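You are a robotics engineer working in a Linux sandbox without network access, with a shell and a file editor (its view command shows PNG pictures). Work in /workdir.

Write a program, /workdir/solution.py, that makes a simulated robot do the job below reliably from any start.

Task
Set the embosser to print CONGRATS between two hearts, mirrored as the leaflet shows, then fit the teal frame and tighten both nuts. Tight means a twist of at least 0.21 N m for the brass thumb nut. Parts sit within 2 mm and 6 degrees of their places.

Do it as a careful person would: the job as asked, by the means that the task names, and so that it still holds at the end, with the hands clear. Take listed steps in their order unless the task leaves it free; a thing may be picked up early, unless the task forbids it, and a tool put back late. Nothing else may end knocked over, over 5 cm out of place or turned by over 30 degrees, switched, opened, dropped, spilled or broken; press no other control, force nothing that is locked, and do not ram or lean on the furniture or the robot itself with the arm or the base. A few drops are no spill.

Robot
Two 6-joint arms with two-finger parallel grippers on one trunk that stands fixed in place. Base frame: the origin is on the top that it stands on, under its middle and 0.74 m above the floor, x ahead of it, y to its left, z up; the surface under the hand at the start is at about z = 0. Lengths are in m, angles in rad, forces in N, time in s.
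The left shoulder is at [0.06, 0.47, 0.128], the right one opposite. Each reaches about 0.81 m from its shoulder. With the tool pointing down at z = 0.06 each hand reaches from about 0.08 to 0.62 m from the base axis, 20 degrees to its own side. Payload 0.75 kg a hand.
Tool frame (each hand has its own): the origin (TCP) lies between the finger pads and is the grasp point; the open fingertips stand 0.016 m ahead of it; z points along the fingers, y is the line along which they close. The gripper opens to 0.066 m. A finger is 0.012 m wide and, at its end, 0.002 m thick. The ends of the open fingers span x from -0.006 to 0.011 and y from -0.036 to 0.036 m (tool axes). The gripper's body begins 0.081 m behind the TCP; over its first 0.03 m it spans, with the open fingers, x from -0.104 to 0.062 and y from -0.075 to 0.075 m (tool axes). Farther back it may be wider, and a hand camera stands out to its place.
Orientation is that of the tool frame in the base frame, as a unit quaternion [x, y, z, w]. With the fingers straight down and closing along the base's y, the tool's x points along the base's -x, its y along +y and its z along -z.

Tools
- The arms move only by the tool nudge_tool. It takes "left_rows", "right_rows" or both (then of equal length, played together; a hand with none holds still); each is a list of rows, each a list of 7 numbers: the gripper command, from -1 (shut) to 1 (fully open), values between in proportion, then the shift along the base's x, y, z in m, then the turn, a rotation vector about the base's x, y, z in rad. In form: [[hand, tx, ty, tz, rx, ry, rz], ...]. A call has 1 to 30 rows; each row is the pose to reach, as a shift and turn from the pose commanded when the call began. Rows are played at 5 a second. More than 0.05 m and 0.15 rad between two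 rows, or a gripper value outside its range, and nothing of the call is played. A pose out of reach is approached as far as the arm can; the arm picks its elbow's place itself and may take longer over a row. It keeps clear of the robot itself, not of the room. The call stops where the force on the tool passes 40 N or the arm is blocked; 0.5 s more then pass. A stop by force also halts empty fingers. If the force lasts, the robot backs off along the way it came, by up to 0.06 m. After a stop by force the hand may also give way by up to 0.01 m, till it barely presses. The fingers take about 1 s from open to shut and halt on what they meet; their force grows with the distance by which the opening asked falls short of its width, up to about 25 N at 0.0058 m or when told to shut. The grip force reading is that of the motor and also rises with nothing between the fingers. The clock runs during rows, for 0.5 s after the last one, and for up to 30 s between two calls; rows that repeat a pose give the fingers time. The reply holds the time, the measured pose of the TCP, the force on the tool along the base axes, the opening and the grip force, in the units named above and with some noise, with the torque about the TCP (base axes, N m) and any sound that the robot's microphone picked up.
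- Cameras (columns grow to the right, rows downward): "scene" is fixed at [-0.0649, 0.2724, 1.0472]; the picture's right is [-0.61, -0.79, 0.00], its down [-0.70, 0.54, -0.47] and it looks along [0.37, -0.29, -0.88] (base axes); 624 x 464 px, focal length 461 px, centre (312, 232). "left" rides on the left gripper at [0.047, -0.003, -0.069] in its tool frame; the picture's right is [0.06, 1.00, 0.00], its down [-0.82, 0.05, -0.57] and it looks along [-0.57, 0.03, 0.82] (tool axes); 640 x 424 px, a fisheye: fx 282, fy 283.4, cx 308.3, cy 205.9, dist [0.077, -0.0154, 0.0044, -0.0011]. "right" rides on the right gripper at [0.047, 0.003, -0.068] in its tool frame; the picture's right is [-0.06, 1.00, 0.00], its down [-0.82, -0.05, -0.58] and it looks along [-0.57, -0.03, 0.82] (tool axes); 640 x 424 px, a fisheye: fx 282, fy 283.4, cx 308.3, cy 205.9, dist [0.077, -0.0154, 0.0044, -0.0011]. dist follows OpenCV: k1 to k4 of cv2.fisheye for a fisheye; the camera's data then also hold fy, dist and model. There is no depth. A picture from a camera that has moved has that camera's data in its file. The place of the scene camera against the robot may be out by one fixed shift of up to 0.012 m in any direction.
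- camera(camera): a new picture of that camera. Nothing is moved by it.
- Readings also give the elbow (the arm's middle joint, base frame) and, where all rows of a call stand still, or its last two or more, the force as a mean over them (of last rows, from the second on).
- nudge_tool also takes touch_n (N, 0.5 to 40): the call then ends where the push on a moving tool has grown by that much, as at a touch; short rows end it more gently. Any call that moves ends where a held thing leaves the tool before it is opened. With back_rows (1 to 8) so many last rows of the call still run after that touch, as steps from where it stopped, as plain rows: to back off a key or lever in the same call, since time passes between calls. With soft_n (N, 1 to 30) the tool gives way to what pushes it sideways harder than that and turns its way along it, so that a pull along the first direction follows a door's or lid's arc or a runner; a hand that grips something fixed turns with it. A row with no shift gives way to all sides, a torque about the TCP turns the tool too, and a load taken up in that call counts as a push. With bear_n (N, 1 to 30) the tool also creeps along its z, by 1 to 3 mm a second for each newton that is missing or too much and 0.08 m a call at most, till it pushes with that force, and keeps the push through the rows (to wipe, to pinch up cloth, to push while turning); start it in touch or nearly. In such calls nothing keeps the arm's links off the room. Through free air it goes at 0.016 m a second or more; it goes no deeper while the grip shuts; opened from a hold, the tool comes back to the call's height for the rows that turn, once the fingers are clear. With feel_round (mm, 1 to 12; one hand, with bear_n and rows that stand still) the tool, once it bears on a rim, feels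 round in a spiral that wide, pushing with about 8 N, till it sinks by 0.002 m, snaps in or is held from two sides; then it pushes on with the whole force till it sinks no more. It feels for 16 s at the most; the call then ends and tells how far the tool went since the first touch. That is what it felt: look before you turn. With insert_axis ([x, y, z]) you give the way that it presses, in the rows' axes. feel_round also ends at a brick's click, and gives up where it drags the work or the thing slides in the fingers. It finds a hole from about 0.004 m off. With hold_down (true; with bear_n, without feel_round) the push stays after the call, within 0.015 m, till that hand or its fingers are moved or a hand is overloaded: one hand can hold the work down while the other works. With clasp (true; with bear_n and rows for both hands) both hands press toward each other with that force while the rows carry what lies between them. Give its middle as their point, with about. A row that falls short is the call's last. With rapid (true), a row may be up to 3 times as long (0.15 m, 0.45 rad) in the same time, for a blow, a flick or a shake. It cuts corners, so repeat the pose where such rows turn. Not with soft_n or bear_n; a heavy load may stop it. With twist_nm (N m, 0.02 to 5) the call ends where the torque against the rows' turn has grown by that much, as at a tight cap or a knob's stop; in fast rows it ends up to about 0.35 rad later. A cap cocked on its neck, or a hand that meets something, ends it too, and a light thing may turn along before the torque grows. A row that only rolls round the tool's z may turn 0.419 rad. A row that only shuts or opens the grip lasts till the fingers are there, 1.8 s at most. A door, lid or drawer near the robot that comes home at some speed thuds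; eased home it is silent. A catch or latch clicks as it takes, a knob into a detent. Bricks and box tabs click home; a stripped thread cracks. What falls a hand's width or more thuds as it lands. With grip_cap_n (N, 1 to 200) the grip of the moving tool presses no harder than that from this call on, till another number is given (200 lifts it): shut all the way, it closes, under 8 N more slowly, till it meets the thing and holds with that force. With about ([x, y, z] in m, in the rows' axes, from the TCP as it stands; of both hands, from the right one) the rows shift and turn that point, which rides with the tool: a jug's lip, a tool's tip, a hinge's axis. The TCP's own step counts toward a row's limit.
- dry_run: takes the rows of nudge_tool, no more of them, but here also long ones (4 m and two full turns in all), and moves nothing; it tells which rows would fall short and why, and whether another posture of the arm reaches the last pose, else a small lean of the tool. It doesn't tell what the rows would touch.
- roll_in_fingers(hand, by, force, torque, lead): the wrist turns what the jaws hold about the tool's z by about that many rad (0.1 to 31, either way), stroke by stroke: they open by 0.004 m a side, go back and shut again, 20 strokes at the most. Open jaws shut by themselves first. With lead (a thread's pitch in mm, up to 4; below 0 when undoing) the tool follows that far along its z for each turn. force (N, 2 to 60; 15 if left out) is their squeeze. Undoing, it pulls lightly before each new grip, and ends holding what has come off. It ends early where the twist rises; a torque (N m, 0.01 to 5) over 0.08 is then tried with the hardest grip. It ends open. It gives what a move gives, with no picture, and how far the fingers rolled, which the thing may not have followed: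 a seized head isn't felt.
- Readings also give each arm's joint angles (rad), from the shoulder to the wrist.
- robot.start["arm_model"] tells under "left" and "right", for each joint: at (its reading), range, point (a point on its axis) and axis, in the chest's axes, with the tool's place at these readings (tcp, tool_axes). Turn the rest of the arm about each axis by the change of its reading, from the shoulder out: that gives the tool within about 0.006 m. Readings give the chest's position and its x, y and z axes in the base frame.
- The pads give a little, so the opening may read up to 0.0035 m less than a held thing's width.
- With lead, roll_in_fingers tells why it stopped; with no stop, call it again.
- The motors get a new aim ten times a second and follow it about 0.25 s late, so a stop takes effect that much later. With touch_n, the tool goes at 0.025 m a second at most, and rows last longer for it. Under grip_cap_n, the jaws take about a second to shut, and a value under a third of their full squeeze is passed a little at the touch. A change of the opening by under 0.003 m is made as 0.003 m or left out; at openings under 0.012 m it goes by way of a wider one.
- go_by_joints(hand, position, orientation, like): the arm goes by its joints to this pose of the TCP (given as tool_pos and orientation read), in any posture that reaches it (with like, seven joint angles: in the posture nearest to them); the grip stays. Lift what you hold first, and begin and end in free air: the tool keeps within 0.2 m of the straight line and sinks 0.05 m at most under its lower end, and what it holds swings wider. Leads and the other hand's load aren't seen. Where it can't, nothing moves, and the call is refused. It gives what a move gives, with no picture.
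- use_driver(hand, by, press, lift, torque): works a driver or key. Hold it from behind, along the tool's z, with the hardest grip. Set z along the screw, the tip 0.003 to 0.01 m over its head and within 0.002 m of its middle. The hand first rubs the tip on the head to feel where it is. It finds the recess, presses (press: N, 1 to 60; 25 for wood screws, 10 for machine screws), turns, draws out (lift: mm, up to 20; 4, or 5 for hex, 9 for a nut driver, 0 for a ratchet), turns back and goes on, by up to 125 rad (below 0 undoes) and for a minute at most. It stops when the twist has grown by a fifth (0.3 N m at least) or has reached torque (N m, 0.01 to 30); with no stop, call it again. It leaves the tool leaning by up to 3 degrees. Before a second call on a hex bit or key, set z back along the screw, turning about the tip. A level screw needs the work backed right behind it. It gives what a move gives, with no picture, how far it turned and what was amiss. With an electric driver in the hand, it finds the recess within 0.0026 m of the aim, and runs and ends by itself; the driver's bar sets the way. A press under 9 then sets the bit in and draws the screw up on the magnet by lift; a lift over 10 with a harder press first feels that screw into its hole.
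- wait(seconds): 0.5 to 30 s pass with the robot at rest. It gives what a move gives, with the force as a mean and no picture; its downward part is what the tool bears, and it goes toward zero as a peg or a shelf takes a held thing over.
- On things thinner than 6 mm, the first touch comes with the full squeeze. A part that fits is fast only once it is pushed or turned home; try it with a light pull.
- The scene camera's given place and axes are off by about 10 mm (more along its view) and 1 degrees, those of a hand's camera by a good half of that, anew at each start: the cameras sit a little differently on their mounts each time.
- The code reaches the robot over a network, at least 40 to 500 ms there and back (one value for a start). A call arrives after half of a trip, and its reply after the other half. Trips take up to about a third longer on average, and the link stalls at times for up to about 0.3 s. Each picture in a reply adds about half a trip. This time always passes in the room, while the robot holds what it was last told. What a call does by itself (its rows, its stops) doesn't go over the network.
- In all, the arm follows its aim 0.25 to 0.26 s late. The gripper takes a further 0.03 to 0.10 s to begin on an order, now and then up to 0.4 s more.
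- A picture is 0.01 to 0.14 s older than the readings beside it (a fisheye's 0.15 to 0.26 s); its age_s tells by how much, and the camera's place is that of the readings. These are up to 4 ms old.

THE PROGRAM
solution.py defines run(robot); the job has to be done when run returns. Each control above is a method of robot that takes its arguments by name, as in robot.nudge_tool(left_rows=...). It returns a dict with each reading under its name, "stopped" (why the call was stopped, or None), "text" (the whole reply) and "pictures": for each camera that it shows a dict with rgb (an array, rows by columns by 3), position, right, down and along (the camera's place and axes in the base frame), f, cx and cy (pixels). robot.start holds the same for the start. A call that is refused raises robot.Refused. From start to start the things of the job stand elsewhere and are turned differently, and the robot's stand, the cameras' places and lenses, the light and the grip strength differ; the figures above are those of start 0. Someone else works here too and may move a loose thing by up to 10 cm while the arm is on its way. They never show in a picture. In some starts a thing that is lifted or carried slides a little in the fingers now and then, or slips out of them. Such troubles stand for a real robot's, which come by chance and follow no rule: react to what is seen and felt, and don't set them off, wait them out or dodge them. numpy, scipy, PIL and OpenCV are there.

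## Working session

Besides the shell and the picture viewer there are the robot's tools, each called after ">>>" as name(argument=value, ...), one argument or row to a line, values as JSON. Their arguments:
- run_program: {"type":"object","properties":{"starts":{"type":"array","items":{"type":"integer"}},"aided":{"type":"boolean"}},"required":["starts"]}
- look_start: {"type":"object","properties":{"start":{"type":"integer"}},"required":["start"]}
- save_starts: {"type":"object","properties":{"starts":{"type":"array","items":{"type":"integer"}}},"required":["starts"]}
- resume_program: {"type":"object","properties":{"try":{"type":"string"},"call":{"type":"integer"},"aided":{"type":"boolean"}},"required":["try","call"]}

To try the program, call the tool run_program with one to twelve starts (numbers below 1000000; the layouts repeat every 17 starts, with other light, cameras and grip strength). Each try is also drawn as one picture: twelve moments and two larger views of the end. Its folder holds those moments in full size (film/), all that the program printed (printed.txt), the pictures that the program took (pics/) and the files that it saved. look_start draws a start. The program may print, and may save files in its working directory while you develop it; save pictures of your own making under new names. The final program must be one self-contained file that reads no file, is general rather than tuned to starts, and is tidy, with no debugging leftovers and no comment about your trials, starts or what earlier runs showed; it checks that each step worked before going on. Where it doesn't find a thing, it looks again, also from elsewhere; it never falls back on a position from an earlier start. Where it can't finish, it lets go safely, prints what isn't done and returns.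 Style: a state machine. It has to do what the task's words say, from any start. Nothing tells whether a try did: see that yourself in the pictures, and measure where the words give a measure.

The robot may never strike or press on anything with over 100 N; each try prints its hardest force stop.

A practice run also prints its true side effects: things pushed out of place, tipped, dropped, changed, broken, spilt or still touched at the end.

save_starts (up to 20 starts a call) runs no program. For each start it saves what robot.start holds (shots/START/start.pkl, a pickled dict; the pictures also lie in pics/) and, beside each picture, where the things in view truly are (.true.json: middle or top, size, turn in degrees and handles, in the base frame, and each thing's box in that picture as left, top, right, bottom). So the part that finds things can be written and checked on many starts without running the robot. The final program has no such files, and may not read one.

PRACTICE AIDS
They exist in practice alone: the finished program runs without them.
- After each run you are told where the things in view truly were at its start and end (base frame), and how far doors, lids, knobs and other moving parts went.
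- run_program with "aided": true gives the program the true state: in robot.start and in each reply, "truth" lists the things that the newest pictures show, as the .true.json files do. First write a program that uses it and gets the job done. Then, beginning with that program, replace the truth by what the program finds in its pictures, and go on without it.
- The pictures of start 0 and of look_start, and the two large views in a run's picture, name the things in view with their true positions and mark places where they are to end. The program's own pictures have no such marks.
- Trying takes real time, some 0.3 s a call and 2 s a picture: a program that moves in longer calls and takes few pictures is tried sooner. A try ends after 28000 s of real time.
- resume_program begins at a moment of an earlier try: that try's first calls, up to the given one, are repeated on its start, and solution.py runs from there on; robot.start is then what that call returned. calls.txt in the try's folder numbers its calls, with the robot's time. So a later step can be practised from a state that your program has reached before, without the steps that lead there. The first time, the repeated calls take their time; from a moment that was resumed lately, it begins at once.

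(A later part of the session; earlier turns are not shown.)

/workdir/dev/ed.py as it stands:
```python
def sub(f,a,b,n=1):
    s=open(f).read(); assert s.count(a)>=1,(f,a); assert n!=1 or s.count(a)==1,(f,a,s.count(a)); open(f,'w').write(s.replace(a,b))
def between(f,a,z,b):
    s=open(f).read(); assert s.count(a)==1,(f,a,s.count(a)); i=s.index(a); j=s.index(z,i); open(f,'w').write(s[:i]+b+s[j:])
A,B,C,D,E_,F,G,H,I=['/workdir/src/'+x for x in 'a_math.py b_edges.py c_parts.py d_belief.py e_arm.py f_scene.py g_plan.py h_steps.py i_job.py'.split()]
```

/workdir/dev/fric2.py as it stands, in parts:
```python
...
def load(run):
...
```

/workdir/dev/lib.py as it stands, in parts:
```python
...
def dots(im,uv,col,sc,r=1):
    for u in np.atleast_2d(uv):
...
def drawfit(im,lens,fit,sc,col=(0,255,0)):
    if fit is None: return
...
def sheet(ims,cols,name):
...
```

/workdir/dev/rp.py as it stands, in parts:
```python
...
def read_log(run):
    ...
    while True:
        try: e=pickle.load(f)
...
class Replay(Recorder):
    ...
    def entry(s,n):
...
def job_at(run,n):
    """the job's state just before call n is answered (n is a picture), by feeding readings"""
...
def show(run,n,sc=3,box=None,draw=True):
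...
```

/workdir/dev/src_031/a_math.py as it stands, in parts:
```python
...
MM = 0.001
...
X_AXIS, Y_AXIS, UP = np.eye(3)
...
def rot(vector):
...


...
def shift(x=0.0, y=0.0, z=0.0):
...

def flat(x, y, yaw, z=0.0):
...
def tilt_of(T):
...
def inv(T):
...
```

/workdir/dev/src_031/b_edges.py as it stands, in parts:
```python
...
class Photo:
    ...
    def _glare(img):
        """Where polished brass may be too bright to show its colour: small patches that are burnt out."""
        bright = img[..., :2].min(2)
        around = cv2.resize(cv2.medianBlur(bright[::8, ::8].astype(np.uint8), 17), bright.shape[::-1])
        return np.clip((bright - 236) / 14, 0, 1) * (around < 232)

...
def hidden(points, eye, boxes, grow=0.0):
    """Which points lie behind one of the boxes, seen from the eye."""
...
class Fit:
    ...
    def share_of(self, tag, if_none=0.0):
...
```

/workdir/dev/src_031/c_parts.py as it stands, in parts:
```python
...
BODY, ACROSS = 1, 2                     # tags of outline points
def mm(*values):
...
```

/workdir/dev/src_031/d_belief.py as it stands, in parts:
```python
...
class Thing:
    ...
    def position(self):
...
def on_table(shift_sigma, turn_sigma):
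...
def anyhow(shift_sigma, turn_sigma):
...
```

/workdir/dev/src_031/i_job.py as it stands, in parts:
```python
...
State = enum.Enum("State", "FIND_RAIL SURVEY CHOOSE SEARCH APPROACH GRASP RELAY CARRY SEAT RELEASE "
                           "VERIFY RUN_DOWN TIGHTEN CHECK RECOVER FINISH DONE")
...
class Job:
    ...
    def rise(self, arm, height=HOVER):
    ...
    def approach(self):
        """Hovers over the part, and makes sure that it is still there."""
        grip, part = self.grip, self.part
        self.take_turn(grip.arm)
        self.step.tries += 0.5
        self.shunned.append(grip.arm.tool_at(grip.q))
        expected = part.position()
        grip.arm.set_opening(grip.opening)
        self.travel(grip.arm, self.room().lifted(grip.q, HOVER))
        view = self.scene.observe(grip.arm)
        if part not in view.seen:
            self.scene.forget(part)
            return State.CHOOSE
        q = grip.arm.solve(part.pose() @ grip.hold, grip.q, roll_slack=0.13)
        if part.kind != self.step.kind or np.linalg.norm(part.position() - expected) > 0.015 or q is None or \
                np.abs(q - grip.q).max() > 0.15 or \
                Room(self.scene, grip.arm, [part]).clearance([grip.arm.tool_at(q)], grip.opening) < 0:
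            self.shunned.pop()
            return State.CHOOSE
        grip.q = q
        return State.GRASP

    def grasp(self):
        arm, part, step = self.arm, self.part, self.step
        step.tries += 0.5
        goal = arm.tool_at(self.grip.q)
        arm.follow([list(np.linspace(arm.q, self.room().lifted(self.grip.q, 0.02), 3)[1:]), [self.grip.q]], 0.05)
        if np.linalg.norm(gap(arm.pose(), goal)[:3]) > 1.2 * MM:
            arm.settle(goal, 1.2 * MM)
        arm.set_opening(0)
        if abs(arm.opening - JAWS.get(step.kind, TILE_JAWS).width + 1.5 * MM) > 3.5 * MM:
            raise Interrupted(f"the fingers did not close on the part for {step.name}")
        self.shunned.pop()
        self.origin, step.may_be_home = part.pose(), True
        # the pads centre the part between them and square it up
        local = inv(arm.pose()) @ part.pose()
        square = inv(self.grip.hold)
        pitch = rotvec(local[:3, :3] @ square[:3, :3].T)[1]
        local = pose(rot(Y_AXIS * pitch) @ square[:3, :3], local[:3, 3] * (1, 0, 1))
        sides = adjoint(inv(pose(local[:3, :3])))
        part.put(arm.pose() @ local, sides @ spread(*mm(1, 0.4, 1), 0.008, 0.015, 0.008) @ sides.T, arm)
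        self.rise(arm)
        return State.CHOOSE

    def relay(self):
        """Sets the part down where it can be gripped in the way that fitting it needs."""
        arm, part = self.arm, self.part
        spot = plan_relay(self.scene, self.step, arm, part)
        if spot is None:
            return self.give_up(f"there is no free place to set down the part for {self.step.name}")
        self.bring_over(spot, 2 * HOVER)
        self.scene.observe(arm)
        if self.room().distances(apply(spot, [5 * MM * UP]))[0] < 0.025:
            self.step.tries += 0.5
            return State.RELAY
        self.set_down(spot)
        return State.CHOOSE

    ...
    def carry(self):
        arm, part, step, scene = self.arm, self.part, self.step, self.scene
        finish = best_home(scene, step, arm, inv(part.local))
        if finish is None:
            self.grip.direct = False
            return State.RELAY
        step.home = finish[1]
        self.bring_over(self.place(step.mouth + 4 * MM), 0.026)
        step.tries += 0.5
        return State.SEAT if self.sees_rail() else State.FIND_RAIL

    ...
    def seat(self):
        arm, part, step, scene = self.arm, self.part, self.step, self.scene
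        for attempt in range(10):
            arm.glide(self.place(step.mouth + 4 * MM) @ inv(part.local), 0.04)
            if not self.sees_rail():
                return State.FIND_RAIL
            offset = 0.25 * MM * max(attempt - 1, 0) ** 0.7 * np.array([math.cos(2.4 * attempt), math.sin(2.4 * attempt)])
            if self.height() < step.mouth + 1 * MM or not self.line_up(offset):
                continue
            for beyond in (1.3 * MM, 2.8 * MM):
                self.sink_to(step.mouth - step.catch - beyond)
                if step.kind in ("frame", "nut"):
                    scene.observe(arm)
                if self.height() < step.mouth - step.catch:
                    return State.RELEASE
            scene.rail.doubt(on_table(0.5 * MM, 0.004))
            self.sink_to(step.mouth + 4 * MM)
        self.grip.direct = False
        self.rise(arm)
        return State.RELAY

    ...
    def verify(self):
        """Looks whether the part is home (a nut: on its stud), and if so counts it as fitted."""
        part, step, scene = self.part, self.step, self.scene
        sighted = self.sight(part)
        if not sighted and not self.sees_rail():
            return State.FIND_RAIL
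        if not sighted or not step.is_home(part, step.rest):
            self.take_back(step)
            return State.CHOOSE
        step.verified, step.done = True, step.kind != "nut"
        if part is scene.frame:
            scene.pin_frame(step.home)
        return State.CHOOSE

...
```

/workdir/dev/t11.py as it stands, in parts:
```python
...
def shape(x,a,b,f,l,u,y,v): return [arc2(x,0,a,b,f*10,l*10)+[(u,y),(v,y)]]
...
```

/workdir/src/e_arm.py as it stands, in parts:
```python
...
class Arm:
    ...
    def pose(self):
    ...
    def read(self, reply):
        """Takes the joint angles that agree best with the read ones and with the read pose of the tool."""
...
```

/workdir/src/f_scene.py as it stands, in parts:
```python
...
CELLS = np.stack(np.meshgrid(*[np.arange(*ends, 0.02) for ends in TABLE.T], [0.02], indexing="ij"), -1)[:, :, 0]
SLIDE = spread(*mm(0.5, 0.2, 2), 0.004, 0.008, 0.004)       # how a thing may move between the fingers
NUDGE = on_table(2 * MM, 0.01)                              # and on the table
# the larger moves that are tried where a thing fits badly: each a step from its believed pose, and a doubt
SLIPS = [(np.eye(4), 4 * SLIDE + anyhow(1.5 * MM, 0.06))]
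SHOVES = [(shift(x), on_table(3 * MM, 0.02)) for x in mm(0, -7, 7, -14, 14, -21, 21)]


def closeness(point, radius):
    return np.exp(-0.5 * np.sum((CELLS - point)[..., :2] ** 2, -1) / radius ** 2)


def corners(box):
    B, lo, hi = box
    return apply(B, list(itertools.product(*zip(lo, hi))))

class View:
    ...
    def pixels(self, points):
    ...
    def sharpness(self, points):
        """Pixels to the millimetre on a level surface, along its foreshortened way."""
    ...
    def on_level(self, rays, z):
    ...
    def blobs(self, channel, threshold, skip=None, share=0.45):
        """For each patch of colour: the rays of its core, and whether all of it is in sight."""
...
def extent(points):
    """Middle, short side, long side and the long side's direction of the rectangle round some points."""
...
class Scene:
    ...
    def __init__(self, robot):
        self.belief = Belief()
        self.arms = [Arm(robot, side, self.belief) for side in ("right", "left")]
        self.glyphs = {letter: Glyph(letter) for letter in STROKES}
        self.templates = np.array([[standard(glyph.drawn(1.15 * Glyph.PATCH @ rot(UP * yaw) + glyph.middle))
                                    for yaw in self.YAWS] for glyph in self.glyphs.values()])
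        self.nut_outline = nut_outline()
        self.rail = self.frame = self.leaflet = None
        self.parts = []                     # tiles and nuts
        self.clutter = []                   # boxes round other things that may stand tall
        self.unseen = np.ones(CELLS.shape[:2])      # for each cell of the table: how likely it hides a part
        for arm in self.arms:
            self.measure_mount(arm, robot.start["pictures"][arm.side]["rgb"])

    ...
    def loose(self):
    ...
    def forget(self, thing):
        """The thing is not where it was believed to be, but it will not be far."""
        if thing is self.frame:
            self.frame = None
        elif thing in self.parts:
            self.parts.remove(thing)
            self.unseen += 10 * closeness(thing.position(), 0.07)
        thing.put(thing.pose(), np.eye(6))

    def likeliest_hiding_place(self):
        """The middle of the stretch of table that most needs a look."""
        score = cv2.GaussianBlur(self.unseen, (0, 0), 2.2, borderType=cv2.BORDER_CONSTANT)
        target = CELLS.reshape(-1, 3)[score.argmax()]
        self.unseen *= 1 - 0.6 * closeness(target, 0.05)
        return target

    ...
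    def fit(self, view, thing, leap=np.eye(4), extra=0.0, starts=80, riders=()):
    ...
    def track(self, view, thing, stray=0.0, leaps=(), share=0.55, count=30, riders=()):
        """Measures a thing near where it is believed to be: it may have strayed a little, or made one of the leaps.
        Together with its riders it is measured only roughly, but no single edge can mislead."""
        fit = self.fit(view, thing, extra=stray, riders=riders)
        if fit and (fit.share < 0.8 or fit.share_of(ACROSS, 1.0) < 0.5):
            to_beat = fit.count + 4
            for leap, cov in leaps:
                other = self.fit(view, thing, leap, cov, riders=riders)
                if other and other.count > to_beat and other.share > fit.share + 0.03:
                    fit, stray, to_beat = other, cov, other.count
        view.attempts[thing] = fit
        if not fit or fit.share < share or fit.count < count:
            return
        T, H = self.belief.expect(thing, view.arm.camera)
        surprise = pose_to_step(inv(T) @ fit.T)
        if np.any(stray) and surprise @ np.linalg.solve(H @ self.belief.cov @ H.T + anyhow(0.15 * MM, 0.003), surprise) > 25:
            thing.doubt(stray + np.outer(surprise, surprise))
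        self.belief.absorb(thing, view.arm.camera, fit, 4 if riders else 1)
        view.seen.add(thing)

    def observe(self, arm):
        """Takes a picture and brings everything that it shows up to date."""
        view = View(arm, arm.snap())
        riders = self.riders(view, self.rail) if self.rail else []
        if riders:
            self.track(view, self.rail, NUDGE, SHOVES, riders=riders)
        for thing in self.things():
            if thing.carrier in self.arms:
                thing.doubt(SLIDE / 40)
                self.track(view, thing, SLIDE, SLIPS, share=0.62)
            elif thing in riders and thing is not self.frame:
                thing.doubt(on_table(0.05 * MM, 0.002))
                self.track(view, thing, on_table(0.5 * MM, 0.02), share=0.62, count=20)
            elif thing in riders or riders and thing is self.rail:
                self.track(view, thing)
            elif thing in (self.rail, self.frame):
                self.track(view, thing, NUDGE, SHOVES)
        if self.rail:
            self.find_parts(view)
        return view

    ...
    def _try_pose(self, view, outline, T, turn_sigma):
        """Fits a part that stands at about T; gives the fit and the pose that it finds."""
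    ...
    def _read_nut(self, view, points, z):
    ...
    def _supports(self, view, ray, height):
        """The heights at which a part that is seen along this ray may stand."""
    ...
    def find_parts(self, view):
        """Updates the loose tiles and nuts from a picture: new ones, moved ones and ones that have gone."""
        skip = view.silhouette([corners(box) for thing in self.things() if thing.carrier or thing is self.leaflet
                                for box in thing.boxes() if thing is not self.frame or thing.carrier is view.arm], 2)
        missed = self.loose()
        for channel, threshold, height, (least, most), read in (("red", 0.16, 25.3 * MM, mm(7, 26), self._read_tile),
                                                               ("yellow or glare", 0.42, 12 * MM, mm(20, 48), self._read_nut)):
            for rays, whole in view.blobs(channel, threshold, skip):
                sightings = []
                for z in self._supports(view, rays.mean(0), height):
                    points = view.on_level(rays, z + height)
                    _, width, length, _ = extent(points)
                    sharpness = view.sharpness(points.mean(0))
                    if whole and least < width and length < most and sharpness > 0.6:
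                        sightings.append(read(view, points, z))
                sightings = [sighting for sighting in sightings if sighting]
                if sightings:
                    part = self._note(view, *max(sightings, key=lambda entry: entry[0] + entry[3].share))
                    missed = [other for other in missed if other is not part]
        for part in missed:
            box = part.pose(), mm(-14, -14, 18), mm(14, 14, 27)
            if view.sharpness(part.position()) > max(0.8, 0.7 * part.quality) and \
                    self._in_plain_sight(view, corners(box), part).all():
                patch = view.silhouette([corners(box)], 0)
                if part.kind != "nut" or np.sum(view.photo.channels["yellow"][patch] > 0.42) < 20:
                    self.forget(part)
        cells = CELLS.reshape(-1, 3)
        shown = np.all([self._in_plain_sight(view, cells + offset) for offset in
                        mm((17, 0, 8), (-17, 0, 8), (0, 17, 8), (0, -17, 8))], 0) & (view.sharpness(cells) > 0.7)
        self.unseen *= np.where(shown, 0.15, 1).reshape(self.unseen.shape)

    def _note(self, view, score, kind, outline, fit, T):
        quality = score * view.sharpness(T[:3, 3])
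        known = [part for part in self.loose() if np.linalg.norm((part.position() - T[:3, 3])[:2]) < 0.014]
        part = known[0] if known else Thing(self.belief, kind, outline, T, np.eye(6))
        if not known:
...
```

```bash
cd /workdir; python3 - <<'EOF'
import pickle,numpy as np,collections
np.set_printoptions(precision=1,suppress=True,linewidth=200)
D=sum([pickle.load(open(f'/tmp/t56_{i}.pkl','rb')) for i in (0,1)],[])
print(len(D))
by=collections.defaultdict(list)
for r in D: by[r[2]].append(r[5][0][0]/r[5][0][1])
print({k:(len(v),round(np.min(v),2),round(np.percentile(v,10),2),round(np.median(v),2)) for k,v in by.items()})
for k in (1,2):
  S=np.array([r[5][1][2] for r in D if (r[3]==1)==(k==1) and r[2] not in('nut','frame')]); print(k,'stray step sd',S.std(0),np.abs(S).max(0))
print('ncc min',sorted(round(r[4][0],3) for r in D if r[3]>1)[:12])
for r in D:
    s=[c/n for c,n,_ in r[5]]
    big=lambda st:np.abs(st[:3]).max()>2.0 or np.abs(st[3:]).max()>45
    if (r[3]>1 and (abs(r[4][2])>0.6 or r[4][0]<0.93)) or s[0]<0.68 or big(r[5][1][2]) or (s[1]<0.8 and s[2]>s[1]+.03 and r[5][2][0]>r[5][1][0]+4):
        print(r[0][:3],r[0][9:],r[1],r[2],r[3],'%.2f %.2f %.1f'%r[4],'%.2f %.2f %.2f'%tuple(s),r[5][1][2],r[5][2][2])
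EOF
```

```text
772
{'♥': (107, np.float64(0.72), np.float64(0.8), np.float64(0.87)), 'C': (58, np.float64(0.7), np.float64(0.83), np.float64(0.9)), 'O': (53, np.float64(0.79), np.float64(0.83), np.float64(0.88)), 'N': (60, np.float64(0.65), np.float64(0.77), np.float64(0.83)), 'G': (59, np.float64(0.71), np.float64(0.82), np.float64(0.89)), 'R': (52, np.float64(0.77), np.float64(0.8), np.float64(0.88)), 'A': (52, np.float64(0.72), np.float64(0.77), np.float64(0.85)), 'T': (53, np.float64(0.77), np.float64(0.83), np.float64(0.9)), 'S': (61, np.float64(0.72), np.float64(0.83), np.float64(0.91)), 'frame': (74, np.float64(0.8), np.float64(0.87), np.float64(0.97)), 'nut': (143, np.float64(0.72), np.float64(0.84), np.float64(0.88))}
1 stray step sd [ 0.7  0.3  1.3  4.8 12.3  3.6] [ 2.3  1.6  6.5 25.6 47.  15.5]
2 stray step sd [0.2 0.1 0.3 2.8 5.9 2.4] [ 0.5  0.3  1.3 11.8 20.7 10.5]
ncc min [np.float64(0.754), np.float64(0.786), np.float64(0.859), np.float64(0.869), np.float64(0.872), np.float64(0.873), np.float64(0.873), np.float64(0.881), np.float64(0.892), np.float64(0.892), np.float64(0.901), np.float64(0.901)]
031 13 94 O 1 nan nan nan 0.92 0.95 0.90 [ 0.4  0.  -2.4 -4.8 -4.7 -0.9] [  0.4  -0.1  -2.4 -10.   -4.9  -8.1]
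031 13 118 N 1 nan nan nan 0.84 0.83 0.83 [  0.1   0.    2.2   1.8 -17.7   1.4] [  0.1   0.1   2.3   5.  -19.8   4.8]
031 13 323 frame 3 0.96 0.96 -1.5 0.99 0.99 0.99 [ 0.2 -0.   0.  -6.9  0.5  0.4] [  0.4  -0.1   0.1 -19.3   0.7   0.3]
031 13 338 nut 1 nan nan nan 0.90 0.90 0.91 [-0.8 -1.2 -2.   1.  15.4 -0. ] [-1.1 -1.1 -2.1  8.4 31.9 -0. ]
031 13 345 nut 3 0.92 0.94 -0.5 0.90 0.88 0.88 [-0.1  0.1  0.1  1.6 10.4 -0. ] [-0.3  0.1  0.1  8.1 22.4 -0. ]
031 13 465 nut 1 nan nan nan 0.90 0.90 0.90 [  2.   -0.2  -1.3  -4.  -17.9  -0.1] [  2.1  -0.3  -1.4  -8.7 -20.6  -0. ]
031 34 50 ♥ 1 nan nan nan 0.91 0.95 0.96 [ 0.4  0.1 -2.   2.1 16.7  0.8] [ 0.5  0.1 -2.2  5.2 20.8  2.8]
031 34 164 G 2 0.92 0.93 0.5 0.92 0.91 0.90 [-0.1 -0.   0.4 -2.2 -9.   4.7] [ -0.2  -0.    0.8  -5.6 -15.    6.9]
031 37 69 C 1 nan nan nan 0.87 0.88 0.89 [ 0.  -0.2 -5.6 -3.1 11.6 -3.7] [  0.1  -0.4  -6.2 -10.7  25.3 -16.3]
031 37 71 C 2 0.86 0.86 0.0 0.88 0.89 0.95 [-0.2 -0.   0.6 -2.  -9.9  2.1] [ -0.2  -0.2   0.7  -9.2 -13.3   1.5]
031 37 182 G 2 0.90 0.90 0.0 0.93 0.93 0.92 [-0.2  0.   0.   0.3  6.2 -1.7] [-0.2 -0.  -0.1 -0.1  9.4 -4.9]
031 37 332 frame 1 nan nan nan 0.95 0.95 0.94 [ 2.1 -0.1 -3.1 11.7  7.2 -0.4] [ 1.7  0.2 -2.8 57.7  8.3 -1.1]
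031 37 334 frame 2 0.96 0.96 -1.5 0.99 0.99 0.96 [ 0.6  0.  -0.1  9.7  1.4 -0.1] [ 0.5  0.2  0.1 40.7  2.3 -0.5]
031 37 336 frame 3 0.97 0.97 -2.5 1.00 1.00 0.98 [ 0.3 -0.  -0.1  5.7  0.   0.2] [ 0.2  0.1 -0.  24.6  0.3 -0.1]
031 40 48 ♥ 1 nan nan nan 0.93 0.88 0.92 [ 2.1 -0.3 -1.2 -5.2  2.7 -1. ] [  2.1  -0.5  -1.5 -13.5  10.2  -5. ]
031 40 188 T 1 nan nan nan 0.93 0.93 0.95 [-0.   0.1  2.4  8.9 -6.3 -1.5] [ 0.   0.1  2.5  9.  -8.2 -0.9]
031 40 202 T 1 nan nan nan 0.96 0.96 0.96 [  0.3  -0.2  -3.1  -4.4 -14.9  -1. ] [  0.3  -0.2  -3.2  -8.2 -14.4  -4.8]
031 40 204 T 2 0.90 0.90 0.0 0.91 0.91 0.91 [-0.1  0.   0.1  0.4 -0.3  0.5] [-0.1  0.   0.1  1.3 -0.4  1.3]
031 40 247 ♥ 1 nan nan nan 0.88 0.89 0.86 [-0.1 -0.1 -3.7 -2.9 -8.7 -3.6] [ 0.1 -0.2 -4.6 -5.2 15.1 -1.2]
031 42 239 ♥ 1 nan nan nan 0.92 0.92 0.92 [ 1.6 -0.1 -2.2 -3.   7.8 -6.7] [  1.7  -0.2  -2.4  -8.1  11.2 -12.7]
031 42 260 frame 1 nan nan nan 0.99 0.99 0.99 [ 2.6 -0.2 -0.2 -1.3  7.5 -1.8] [ 2.9 -0.2 -0.2 -4.   8.2 -1.8]
031 42 265 frame 3 0.97 0.98 -3.5 0.99 0.99 0.99 [ 0.2 -0.   0.  -2.   6.8  0.1] [ 0.3 -0.   0.  -5.9  7.2  0.1]
031 42 300 nut 3 0.88 0.90 -0.5 0.84 0.88 0.88 [-0.   0.2  0.3 -6.4 10.1  0. ] [-0.2  0.1  0.3 -8.7 21.6 -0. ]
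031 42 431 nut 3 0.98 0.99 1.0 0.92 0.90 0.92 [ -0.   -0.1   0.3  13.3 -14.5  -0. ] [  0.1   0.1   0.3  23.2 -17.4  -0. ]
023 1 275 frame 3 0.95 0.95 -3.5 0.98 0.98 0.97 [ 0.1  0.   0.1  8.8  9.8 -0.2] [ 0.1  0.2  0.2 39.  10.9 -0.9]
023 11 225 T 1 nan nan nan 0.77 0.94 0.95 [-0.3  0.1 -6.5 -0.4 28.3 -2.7] [-0.2  0.1 -6.9 -1.7 36.2 -3.3]
023 11 227 T 2 0.87 0.87 0.5 0.83 0.85 0.80 [-0.4 -0.1  1.  -0.4 -9.1  3.3] [-1.8 -0.2  0.3 -6.9 64.8 -8.8]
023 11 276 ♥ 1 nan nan nan 0.86 0.86 0.88 [-0.1 -0.2 -2.7 -3.6 47.   2.8] [ -0.   -0.6  -2.9 -21.   52.3  -3.9]
023 11 315 frame 1 nan nan nan 1.00 1.00 1.00 [ 2.1 -0.1 -0.  -2.3  5.  -1.4] [ 2.4 -0.1  0.  -6.   5.8 -1.6]
023 11 317 frame 2 0.95 0.95 -1.5 1.00 1.00 1.00 [ 0.6 -0.   0.1 -2.1  2.6 -0.3] [ 0.9 -0.   0.1 -5.5  3.1 -0.3]
023 11 320 frame 3 0.97 0.97 -2.5 1.00 1.00 1.00 [ 0.2  0.   0.1  0.6  6.2 -0.1] [ 0.3  0.   0.1  1.6  6.6 -0.1]
023 11 337 nut 2 0.91 0.91 0.0 0.84 0.84 0.85 [ 0.1  0.2  0.3  2.5 -1.9 -0. ] [ 0.1  0.3  0.4  5.2 -2.  -0. ]
023 11 480 nut 1 nan nan nan 0.91 0.91 0.91 [  2.5  -1.   -0.6  -4.8 -12.5   0. ] [  2.7  -1.   -0.7  -6.  -14.9   0. ]
023 11 504 nut 3 0.93 0.95 1.5 0.81 0.92 0.93 [-0.2 -0.1 -1.1  0.9 20.3 -0. ] [-0.6 -0.1 -0.8 -1.9 34.8  0. ]
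023 2 46 ♥ 1 nan nan nan 0.88 0.88 0.90 [-0.3  0.  -2.   1.1 24.3 -2.9] [-0.3  0.1 -2.3  3.7 30.  -2.8]
023 2 66 C 1 nan nan nan 0.97 0.97 0.97 [ 0.2  0.1 -2.8  1.7 -1.7 -0.6] [ 0.3  0.2 -2.9  3.5 -0.4 -0.7]
023 2 68 C 2 0.92 0.92 0.5 0.99 0.99 0.92 [-0.1  0.1  0.1  3.2  4.1  0.2] [-1.6  0.2  0.8  5.4 50.3  1.4]
023 2 291 frame 3 0.97 0.98 -2.5 0.99 0.99 0.98 [-0.   0.1  0.2  8.6  4.7 -0.2] [-0.3  0.2  0.4 25.1  5.4 -0.3]
023 2 293 frame 4 0.98 0.99 -2.5 1.00 1.00 0.99 [-0.2  0.   0.1  6.7  7.  -0.1] [-0.6  0.1  0.3 21.5  7.1 -0.1]
023 4 44 ♥ 1 nan nan nan 0.76 0.76 0.90 [ 0.7 -1.6 -0.5 10.5  7.1  6.1] [ 1.  -1.2 -1.4 36.6 20.7 32.3]
023 4 113 O 2 0.98 0.98 0.0 0.80 0.78 0.89 [-0.2  0.   0.3  1.7 -1.1  1.4] [-1.8 -0.   1.6 -8.5 33.5 -2. ]
023 4 216 A 2 0.98 0.98 0.0 0.78 0.77 0.87 [-0.1  0.1  0.2  0.4 -1.2 -0.9] [ -0.5   0.2   1.5  -6.9 -21.3  -2.5]
023 4 282 ♥ 1 nan nan nan 0.88 0.86 0.85 [-0.4  0.  -3.4  1.3 24.  -0.9] [-0.2  0.1 -4.6 14.8 50.3 13.2]
023 6 101 O 1 nan nan nan 0.91 0.89 0.89 [ 1.1  0.   2.3 -2.5  4.9  0.8] [  1.   -0.2   2.  -12.3  -1.1   4.3]
023 6 213 T 1 nan nan nan 0.88 0.89 0.87 [-0.2 -0.5  2.7 -5.   7.5 -3.9] [-0.2 -0.4  2.8 -4.9  9.3 -5.5]
023 6 267 ♥ 1 nan nan nan 0.89 0.89 0.89 [ 0.3 -0.1 -2.8 -2.4 21.2 -1.4] [ 0.3 -0.1 -2.9 -5.7 22.6 -3.3]
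023 8 85 ♥ 1 nan nan nan 0.83 0.85 0.85 [ 1.1  0.  -3.1 -5.2  2.2 -2.8] [  1.2  -0.2  -3.4 -13.4   6.8  -8.6]
023 8 144 N 1 nan nan nan 0.85 0.85 0.85 [-1.7  0.  -2.4 -3.3  2.5  3. ] [ -1.8  -0.3  -2.5 -16.7   1.3  10.7]
023 8 164 G 1 nan nan nan 0.86 0.88 0.88 [ 0.7 -0.1 -2.4 -3.4 -4.3 -0.8] [  0.8  -0.3  -2.6 -10.1  -2.  -10.3]
023 8 166 G 2 0.93 0.93 0.0 0.85 0.87 0.86 [-0.3  0.2  0.5  5.   0.3  2.6] [-0.3  0.4  0.4 13.2  2.8 11.1]
023 8 183 R 1 nan nan nan 0.88 0.89 0.89 [ 0.4 -0.2 -2.1 -4.3 25.5  1.9] [ 0.4 -0.3 -2.3 -9.7 29.5  1.7]
023 8 224 T 2 0.99 0.99 0.0 0.80 0.79 0.85 [ 0.1 -0.2 -0.3 -3.9  3.2  6.3] [ -2.4  -0.2  -0.2  -3.6 102.3   4. ]
023 8 242 S 1 nan nan nan 0.87 0.85 0.86 [  1.7  -0.1  -2.5  -1.5 -17.1   0.6] [  1.8  -0.1  -2.5  -3.4 -18.1   0.1]
023 8 260 ♥ 1 nan nan nan 0.98 0.98 0.98 [ 2.3 -0.2 -3.2 -3.2  7.3  0.3] [ 2.4 -0.2 -3.3 -6.4  8.1 -1.7]
023 8 286 frame 1 nan nan nan 0.86 0.86 0.88 [ 3.2 -0.1 -0.7  8.7  3.1 -3.3] [ 2.8  0.1 -0.3 53.4  4.3 -3.5]
023 8 291 frame 3 0.97 0.97 -2.5 0.99 0.99 0.97 [ 0.6 -0.1 -0.2  5.  -0.6 -0. ] [ 0.8 -0.1 -0.2 15.2  0.  -0.1]
023 8 312 nut 4 0.87 0.89 0.0 0.84 0.86 0.86 [ 0.1  0.2  0.3 -5.3  6.9  0. ] [-0.   0.1  0.3 -9.8 14.2 -0. ]
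031 14 315 frame 3 0.96 0.96 -7.5 1.00 1.00 1.00 [ 0.1 -0.   0.1 -0.3  4.1 -0.4] [ 0.2 -0.   0.1 -0.9  4.3 -0.4]
031 14 317 frame 4 0.97 0.97 -3.5 1.00 1.00 1.00 [-0.2 -0.   0.2 -1.   5.5  0.1] [-0.2 -0.   0.2 -3.3  5.4  0.1]
031 16 173 N 2 0.99 0.99 0.0 0.67 0.68 0.75 [-0.2  0.1  0.4  5.  -2.3  2.7] [-3.3  0.6  3.3 24.3 32.8  7.8]
031 16 182 N 3 0.98 0.98 0.0 0.65 0.68 0.78 [-0.5  0.3  0.3 11.8 10.  10.5] [ -4.    0.1   2.5 -29.5  88.6  -5.5]
031 36 303 frame 3 0.97 0.97 -3.5 0.91 0.91 0.95 [  0.   -0.    0.1 -11.4   7.6  -0. ] [ -0.2  -0.1   0.3 -47.    8.8   0.1]
031 36 305 frame 4 0.98 0.98 -2.5 0.97 0.98 0.97 [ -0.1  -0.    0.2 -10.3   3.9   0. ] [ -0.4  -0.1   0.3 -37.1   4.5   0.2]
031 36 323 nut 2 0.92 0.94 -0.5 0.90 0.90 0.90 [ 0.   0.1  0.2  0.5  3.6 -0. ] [-0.   0.1  0.2  1.7  5.7 -0. ]
031 36 479 nut 4 0.97 0.99 1.5 0.72 0.89 0.87 [ -0.2   0.    0.3  -4.8 -25.8  -0. ] [  0.2  -0.1   0.1 -14.2 -40.9   0. ]
031 41 96 C 1 nan nan nan 0.97 0.97 0.97 [  1.1   0.7   2.   -0.3 -18.3  -2.6] [  1.1   0.8   2.1   5.4 -20.   -3.1]
031 41 235 A 3 0.98 0.98 0.0 0.76 0.79 0.88 [-0.2 -0.1  0.4 -2.4 -6.4 -1.6] [-2.1  0.1  2.3  9.5 16.6  3.5]
031 41 372 nut 2 0.89 0.89 0.0 0.86 0.86 0.86 [ 0.   0.1  0.2  1.3  3.2 -0. ] [ 0.   0.1  0.2  3.1  6.2 -0. ]
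031 44 47 ♥ 1 nan nan nan 0.89 0.89 0.86 [ 2.2 -0.3 -1.5 -2.7 20.2  4.2] [ 2.3 -0.4 -1.6 -6.1 22.8  3.4]
031 44 86 O 1 nan nan nan 0.90 0.90 0.90 [ 0.5  0.  -2.9  4.5 -4.5 -2. ] [ 0.5  0.1 -3.1 10.7 -2.   1.2]
031 44 144 G 2 0.87 0.88 0.5 0.89 0.88 0.88 [-0.1 -0.1  0.3 -4.9 -7.6  3.6] [-0.  -0.1  0.2 -6.9 -3.9  5.2]
031 44 203 A 3 0.75 0.97 3.0 0.89 0.89 0.82 [-0.4  0.1 -1.3  1.2 -9.3  1.5] [-3.   0.7  0.9 14.5 45.4  2.3]
031 44 308 frame 1 nan nan nan 0.86 0.86 0.89 [ 2.2  0.   0.6 10.   8.7  9.1] [ 2.4  0.2  0.9 37.4 11.6  8.4]
023 10 65 C 1 nan nan nan 0.86 0.86 0.91 [ -0.5   0.   -2.2  -0.2 -10.1  -3.6] [-0.4 -0.  -2.2 -0.5 -9.4 -9. ]
023 10 67 C 2 0.89 0.89 0.5 0.86 0.86 0.78 [-0.1  0.1 -0.   3.3  1.3  2.1] [ -2.1  -0.    0.6   0.4  74.8 -16.5]
023 10 166 R 1 nan nan nan 0.88 0.88 0.88 [-0.5 -0.1 -4.4 -4.5 23.6  3.6] [-0.5 -0.1 -4.5 -5.3 27.   5. ]
023 10 259 ♥ 1 nan nan nan 0.89 0.87 0.90 [ 0.9  0.1 -2.1 -3.4 17.8 -2.1] [ 0.9  0.  -2.2 -6.8 19.7 -4.7]
023 10 307 nut 3 0.87 0.89 0.0 0.85 0.85 0.85 [ 0.   0.1  0.1  1.   1.8 -0. ] [-0.   0.1  0.1  3.6  4.7 -0. ]
023 10 449 nut 3 0.95 0.98 -1.0 0.86 0.86 0.86 [ 0.1 -0.1 -0.   2.9  3.2  0. ] [ 0.1 -0.1 -0.   5.1  4.8  0. ]
023 10 451 nut 4 0.94 0.96 1.0 0.81 0.83 0.86 [  0.1  -0.1   0.  -10.5 -11.5  -0. ] [  0.2  -0.4  -0.2 -26.7 -11.8  -0. ]
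023 12 276 frame 3 0.96 0.97 -1.5 0.97 0.97 0.96 [ 0.  -0.  -0.   6.9 -0.  -0.1] [ 0.   0.1  0.1 22.5  1.  -0.4]
023 12 278 frame 4 0.97 0.98 -2.5 0.97 0.97 0.97 [ 0.   0.   0.   4.8  0.1 -0.1] [-0.   0.1  0.1 15.6  0.8 -0.3]
023 3 66 C 2 0.93 0.93 0.5 0.89 0.90 0.93 [-0.   0.   0.2 -0.1 -2.6  0.3] [ -0.4   0.    1.4   1.3 -32.    3.2]
023 3 374 frame 3 0.97 0.98 -1.5 1.00 1.00 1.00 [ 0.  -0.   0.1 -0.8  0.4  0.1] [ 0.  -0.   0.1 -2.4  0.5  0.1]
023 3 376 frame 4 0.98 0.99 -3.5 1.00 1.00 1.00 [ 0.  -0.   0.  -0.6  0.4 -0. ] [ 0.  -0.   0.  -1.6  0.4 -0. ]
023 5 71 C 1 nan nan nan 0.90 0.90 0.91 [ 0.5  0.2 -4.3 -0.7 19.1  0.1] [ 0.5  0.2 -4.4 -0.1 21.6  3.8]
023 5 73 C 2 0.79 0.79 0.5 0.89 0.89 0.89 [-0.  -0.  -0.1 -0.4  4.7 -0.5] [-0.  -0.  -0.2 -1.   6.2 -2. ]
023 5 323 nut 3 0.93 0.93 0.0 0.88 0.90 0.90 [ 0.1  0.   0.2  1.3  1.  -0. ] [ 0.1  0.1  0.2  3.8  2.4 -0. ]
023 5 450 nut 1 nan nan nan 0.93 0.93 0.91 [ 0.6  0.7  2.3  2.7 -2.4  0. ] [  1.    1.1   2.6  26.1 -28.4   0. ]
023 7 49 ♥ 1 nan nan nan 0.90 0.93 0.92 [ 0.6 -0.2 -2.3 -7.1  9.   2.1] [  0.6  -0.3  -2.4 -13.2  11.3  -0.9]
023 7 185 R 1 nan nan nan 0.78 0.79 0.78 [ 1.1  0.1 -2.3 -2.5 16.5  1.2] [ 1.2  0.  -2.7 -4.5 21.1  4.9]
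023 7 202 A 2 0.99 0.99 0.0 0.72 0.71 0.82 [-0.2  0.   0.4  0.9 -6.1 -1.8] [  0.5  -0.5  -1.3 -14.1  21.  -10.6]
023 7 299 frame 1 nan nan nan 1.00 1.00 0.97 [ 3.  -0.  -1.4  2.4  3.7 -2.9] [ 3.3  0.1 -1.3 28.6  5.6 -2.9]
023 7 301 frame 2 0.97 0.97 -1.5 0.97 0.97 0.95 [ 1.   0.   0.   3.8  2.8 -0.2] [ 0.9  0.3  0.4 68.5  4.2 -0.9]
023 9 67 C 2 0.92 0.92 0.5 0.84 0.84 0.84 [-0.1 -0.   0.2 -1.7 -0.3  1.7] [-0.1 -0.1  0.2 -4.8 -0.6  1.4]
023 9 418 frame 1 nan nan nan 0.92 0.91 0.85 [ 2.  -0.  -0.3 -5.7  5.2 -4.7] [  2.2  -0.1  -0.3 -19.4   6.   -4.7]
023 9 425 frame 3 0.97 0.97 -2.5 0.91 0.90 0.90 [ 0.2  0.   0.  -1.9  4.2  0.2] [  0.3  -0.1   0.2 -35.3   6.1   0. ]
023 9 427 frame 4 0.99 0.99 -1.5 0.89 0.90 0.95 [-0.  -0.   0.2 -5.5  3.4  0. ] [ -0.2  -0.2   0.4 -53.1   5.1   0.1]
```

```bash
cd /workdir; python3 - <<'EOF'
exec(open('dev/ed.py').read())
between(F,'# the larger moves that are tried','def closeness','''# the larger moves that are tried where a thing fits badly: each a step from its believed pose, and a doubt
SHOVES = [(shift(x), on_table(3 * MM, 0.02)) for x in mm(0, -7, 7, -14, 14, -21, 21)]


def slips(thing):
    """The like for a held thing, which may also swivel between the pads."""
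    pads = inv(thing.local) @ shift(z=10 * MM)
    return [(pads @ pose(rot(Y_AXIS * angle)) @ inv(pads), 4 * SLIDE + anyhow(1.5 * MM, 0.06))
            for angle in (0, 0.2, -0.2, 0.4, -0.4, 0.6, -0.6, 0.8, -0.8)]


''')
sub(F,'''        if fit and (fit.share < 0.8 or fit.share_of(ACROSS, 1.0) < 0.5):''','''        if fit and (fit.share < (share if thing.carrier in self.arms else 0.8) or fit.share_of(ACROSS, 1.0) < 0.5):''')
sub(F,'SLIDE, SLIPS, share=0.62','SLIDE, slips(thing), share=0.62')
EOF
grep pic runs/031_start16/trace.txt | sed -n 10,15p | cut -c1-130; python3 - <<'EOF'
import sys; sys.path.insert(0,'/workdir/dev')
from rp import *
np.set_printoptions(precision=3)
L=read_log('031_start16'); print([t['centre'] for t in L[0][2]['truth'] if 'nut' in t['name']], [t['centre'] for t in L[151][2]['truth'] if 'nut' in t['name']])
im,job,v=show('031_start16',83,1); print([(p.kind,p.position()) for p in job.scene.parts if p in v.seen]); dots(im,v.pixels(job.scene.parts[-1].position()),(255,0,0),1,3)
ims=[im]+[show('031_start16',n,1,None,False)[0] for n in (24,26,89)]
ims+=[cv2.resize(show('031_start15',n,2,(160,80,480,292))[0],(640,424)) for n in (102,104)]
sheet(ims,3,'dev/a.png')
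EOF
```

```text
   pic 21 right frame:52/62 parts ♥EAC♥TOP[R]n
   pic 24 left rail:236/244 frame:155/202 parts [♥]EA[C]♥TOPRn[S]
   pic 26 left rail:103/106 frame:99/107 parts ♥EAC♥TOPRnS[G][N]
   pic 28 left rail:178/183 frame:120/163 parts ♥EAC♥TOPRn[S][G][N]
   pic 30 left rail:35/37 frame:30/43 parts ♥EAC[♥]TOPRn[S]GN
   pic 32 left rail:30/32 frame:54/66 parts ♥EAC♥TOPRnSGN
[[0.427, 0.036, 0.009], [0.463, -0.422, 0.009]] [[0.427, 0.036, 0.009], [0.463, -0.422, 0.009]]
[('♥', array([0.458, 0.218, 0.   ]))]
```

View /workdir/dev/a.png

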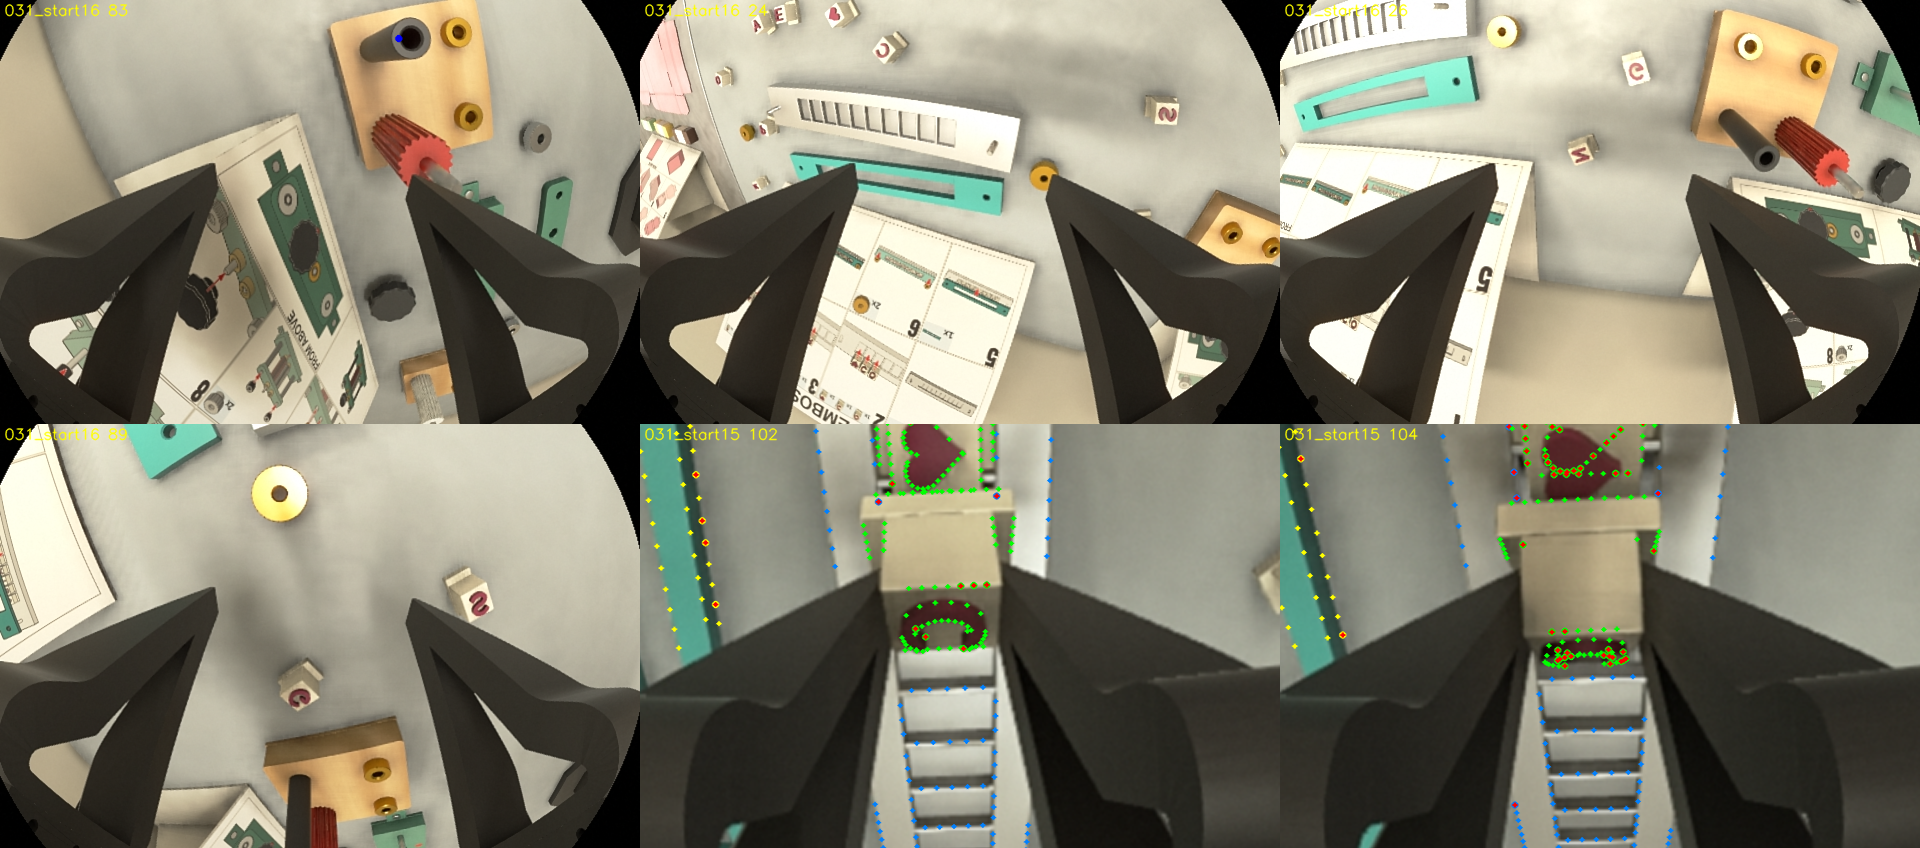

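```bash
cd /workdir; python3 - <<'EOF'
import sys; sys.path.insert(0,'/workdir/dev')
from rp import *
np.set_printoptions(precision=3)
ims=[]
for n in (26,28):
    job,R,arm=job_at('031_start16',n); sc=job.scene; v=sc.observe(arm)
    for rays,whole in v.blobs("yellow or glare",0.42):
        pts=v.on_level(rays,0.012); m,w,l,_=extent(pts)
        if np.linalg.norm(m-(.427,.036))<.06:
            fit,T=sc._try_pose(v,sc.nut_outline,flat(*m,0,0),0.001)
            print(n,m,w,l,whole,v.sharpness(pts.mean(0)),fit.share_of(BODY),sc._read_nut(v,pts,0) is not None)
            im=big(R.entry(n)[2]['pictures'][arm.side]['rgb'],6); drawfit(im,arm.lens,fit,6); u=(v.pixels(np.r_[m,.01])*6).astype(int)
            ims.append(im[max(u[1]-200,0):u[1]+200,u[0]-200:u[0]+200])
sheet(ims,2,'dev/a.png')
EOF
```

```text
26 [0.419 0.055] 0.002448197603225708 0.012165665626525879 True 1.0017215597033258 0.1590909090909091 False
26 [0.418 0.04 ] 0.006151015758514404 0.006578184604644775 True 0.9641220277668232 0.5909090909090909 False
26 [0.427 0.037] 0.0071543588638305665 0.02055217170715332 True 0.9584663917725921 0.25 False
28 [0.416 0.039] 0.015563687324523926 0.0305278263092041 False 0.8182001766393522 1.0 True
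```

View /workdir/dev/a.png

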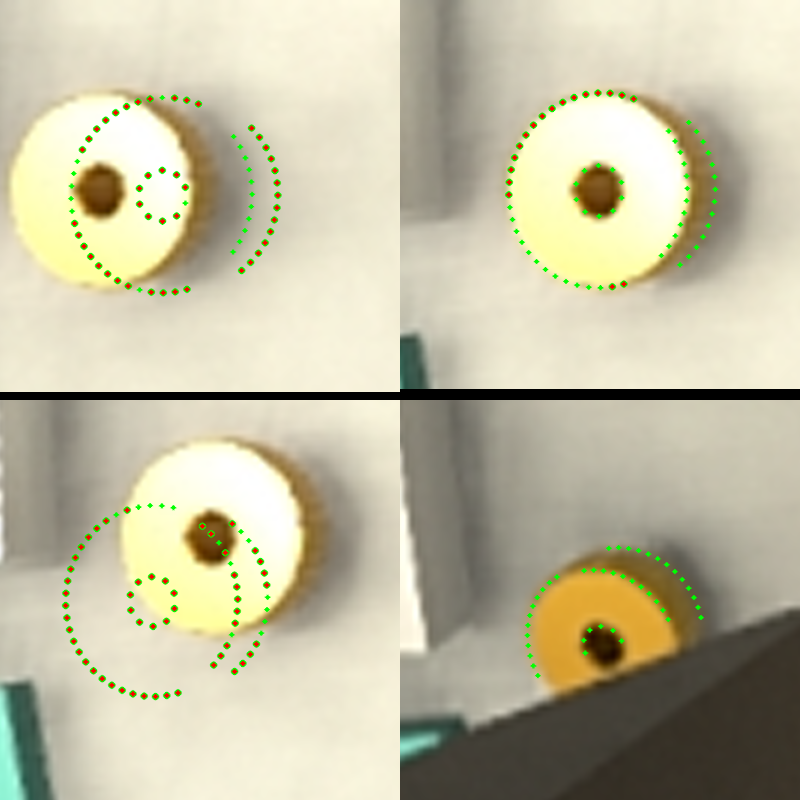

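```bash
cd /workdir; python3 - <<'EOF'
exec(open('dev/ed.py').read())
sub(B,'''        return np.clip((bright - 236) / 14, 0, 1) * (around < 232)''','''        floor = around.clip(233, 247).astype(np.float32) + 3
        return np.clip((bright - floor) / (0.75 * (255 - floor)), 0, 1) * (around < 247)''')
sub(F,'''        self.unseen = np.ones(CELLS.shape[:2])      # for each cell of the table: how likely it hides a part
''','''        self.unseen = np.ones(CELLS.shape[:2])      # for each cell of the table: how likely it hides a part
        self.visits = np.zeros(CELLS.shape[:2])     # and how often it has been searched since a part went missing
''')
sub(F,'''            self.unseen += 10 * closeness(thing.position(), 0.07)
''','''            self.unseen += 10 * closeness(thing.position(), 0.07)
            self.visits *= 1 - closeness(thing.position(), 0.1)
''')
sub(F,'''        target = CELLS.reshape(-1, 3)[score.argmax()]
        self.unseen *= 1 - 0.6 * closeness(target, 0.05)
''','''        target = CELLS.reshape(-1, 3)[np.argmax(score * 0.3 ** self.visits)]
        self.visits += closeness(target, 0.05)
''')
between(F,'        missed = self.loose()\n','        for part in missed:','''        missed, hints = self.loose(), []
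        for channel, threshold, height, (least, most), read in (("red", 0.16, 25.3 * MM, mm(7, 26), self._read_tile),
                                                               ("yellow or glare", 0.42, 12 * MM, mm(20, 48), self._read_nut)):
            for rays, whole in view.blobs(channel, threshold, skip):
                sightings, places = [], []
                for z in self._supports(view, rays.mean(0), height):
                    points = view.on_level(rays, z + height)
                    _, width, length, _ = extent(points)
                    if least < length < most and view.sharpness(points.mean(0)) > 0.6:
                        places.append(points.mean(0))
                        sightings.append(whole and least < width and read(view, points, z))
                sightings = [sighting for sighting in sightings if sighting]
                if sightings:
                    part = self._note(view, *max(sightings, key=lambda entry: entry[0] + entry[3].share))
                    missed = [other for other in missed if other is not part]
                else:
                    hints += places[:1]
''')
sub(F,'''        cells = CELLS.reshape(-1, 3)
        shown''','''        self._update_unseen(view, hints)

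    def _update_unseen(self, view, hints):
        """What was in plain sight hides nothing, except where a patch of red or brass could not be made out."""
        cells = CELLS.reshape(-1, 3)
        shown''')
sub(F,'''        self.unseen *= np.where(shown, 0.15, 1).reshape(self.unseen.shape)
''','''        self.unseen *= np.where(shown, 0.15, 1).reshape(self.unseen.shape)
        for place in hints:
            if all(np.linalg.norm((place - part.position())[:2]) > 0.02 for part in self.parts) and \\
                    not hidden(place[None], place + UP, self.clutter)[0]:
                self.unseen = np.maximum(self.unseen, 6 * closeness(place, 0.025))
''')
sub(I,'''        step.tries += 0.5
        return State.SEAT if self.sees_rail() else State.FIND_RAIL

    def sees_rail(self):
        return any(self.scene.rail in (thing, thing.carrier) for thing in self.scene.observe(self.arm).seen)
''','''        step.tries += 0.5
        return self.hindrance() or State.SEAT

    def sees_rail(self, view):
        return any(self.scene.rail in (thing, thing.carrier) for thing in view.seen)

    def hindrance(self):
        """Measures the held part and the rail; gives the state that has to come first if either is amiss."""
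        view = self.scene.observe(self.arm)
        if not self.sees_rail(view):
            return State.FIND_RAIL
        swivelled = tilt_of(self.grip.hold @ self.part.local) > 0.15
        if swivelled or self.part not in view.seen and self.step.tries < 6:
            return State.RELAY
        return None
''')
sub(I,'''            if not self.sees_rail():
                return State.FIND_RAIL
            offset''','''            if state := self.hindrance():
                self.rise(arm)
                return state
            offset''')
sub(I,'''        if not sighted and not self.sees_rail():''','''        if not sighted and not self.sees_rail(scene.observe(self.arm)):''')
sub(I,'''        if finish is None:
            self.grip.direct = False
''','''        if finish is None:
''')
sub(I,'''        self.grip.direct = False
        self.rise(arm)
''','''        self.rise(arm)
''')
sub(I,'''        arm, part = self.arm, self.part
        spot = plan_relay''','''        arm, part = self.arm, self.part
        self.grip.direct = False
        spot = plan_relay''')
EOF
cat >> dev/rec.py <<'EOF'
_load_job = load_job
def load_job(*a):
    job = _load_job(*a); job.scene.__dict__.setdefault("visits", np.zeros(CELLS.shape[:2])); return job
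EOF
python3 - <<'EOF'
import sys; sys.path.insert(0,'/workdir/dev')
from rp import *
np.set_printoptions(precision=2)
job,R,arm=job_at('031_start16',26); v=job.scene.observe(arm); print([(p.kind,p.position()) for p in job.scene.parts if p in v.seen])
for run in ('031_start16','031_start13','031_start15'):
    job,R,arm=job_at(run,32 if run!='x' else 0); sc=job.scene; v=sc.observe(arm)
    print(''.join(p.kind[0] for p in sc.parts),len(sc.clutter),[sc.likeliest_hiding_place()[:2] for _ in range(8)])
EOF
```

```text
[('G', array([0.45, 0.16, 0.  ])), ('N', array([ 0.52,  0.12, -0.  ])), ('nut', array([0.42, 0.04, 0.  ]))]
♥EAC♥TOPRn♥CSGNn♥ 0 [array([0.46, 0.24]), array([ 0.22, -0.66]), array([ 0.52, -0.68]), array([ 0.38, -0.18]), array([0.54, 0.24]), array([0.4 , 0.28]), array([ 0.58, -0.12]), array([ 0.1, -0.6])]
STN♥P♥EGCRAnOn 0 [array([0.34, 0.28]), array([ 0.4 , -0.68]), array([ 0.56, -0.2 ]), array([ 0.1, -0.6]), array([ 0.56, -0.04]), array([0.42, 0.26]), array([ 0.6 , -0.64]), array([ 0.6 , -0.32])]
CnNSR♥GOETAPn♥ 0 [array([0.3 , 0.22]), array([ 0.56, -0.3 ]), array([ 0.56, -0.1 ]), array([ 0.1, -0.6]), array([0.6 , 0.04]), array([0.5 , 0.28]), array([ 0.58, -0.42]), array([ 0.6 , -0.64])]
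```

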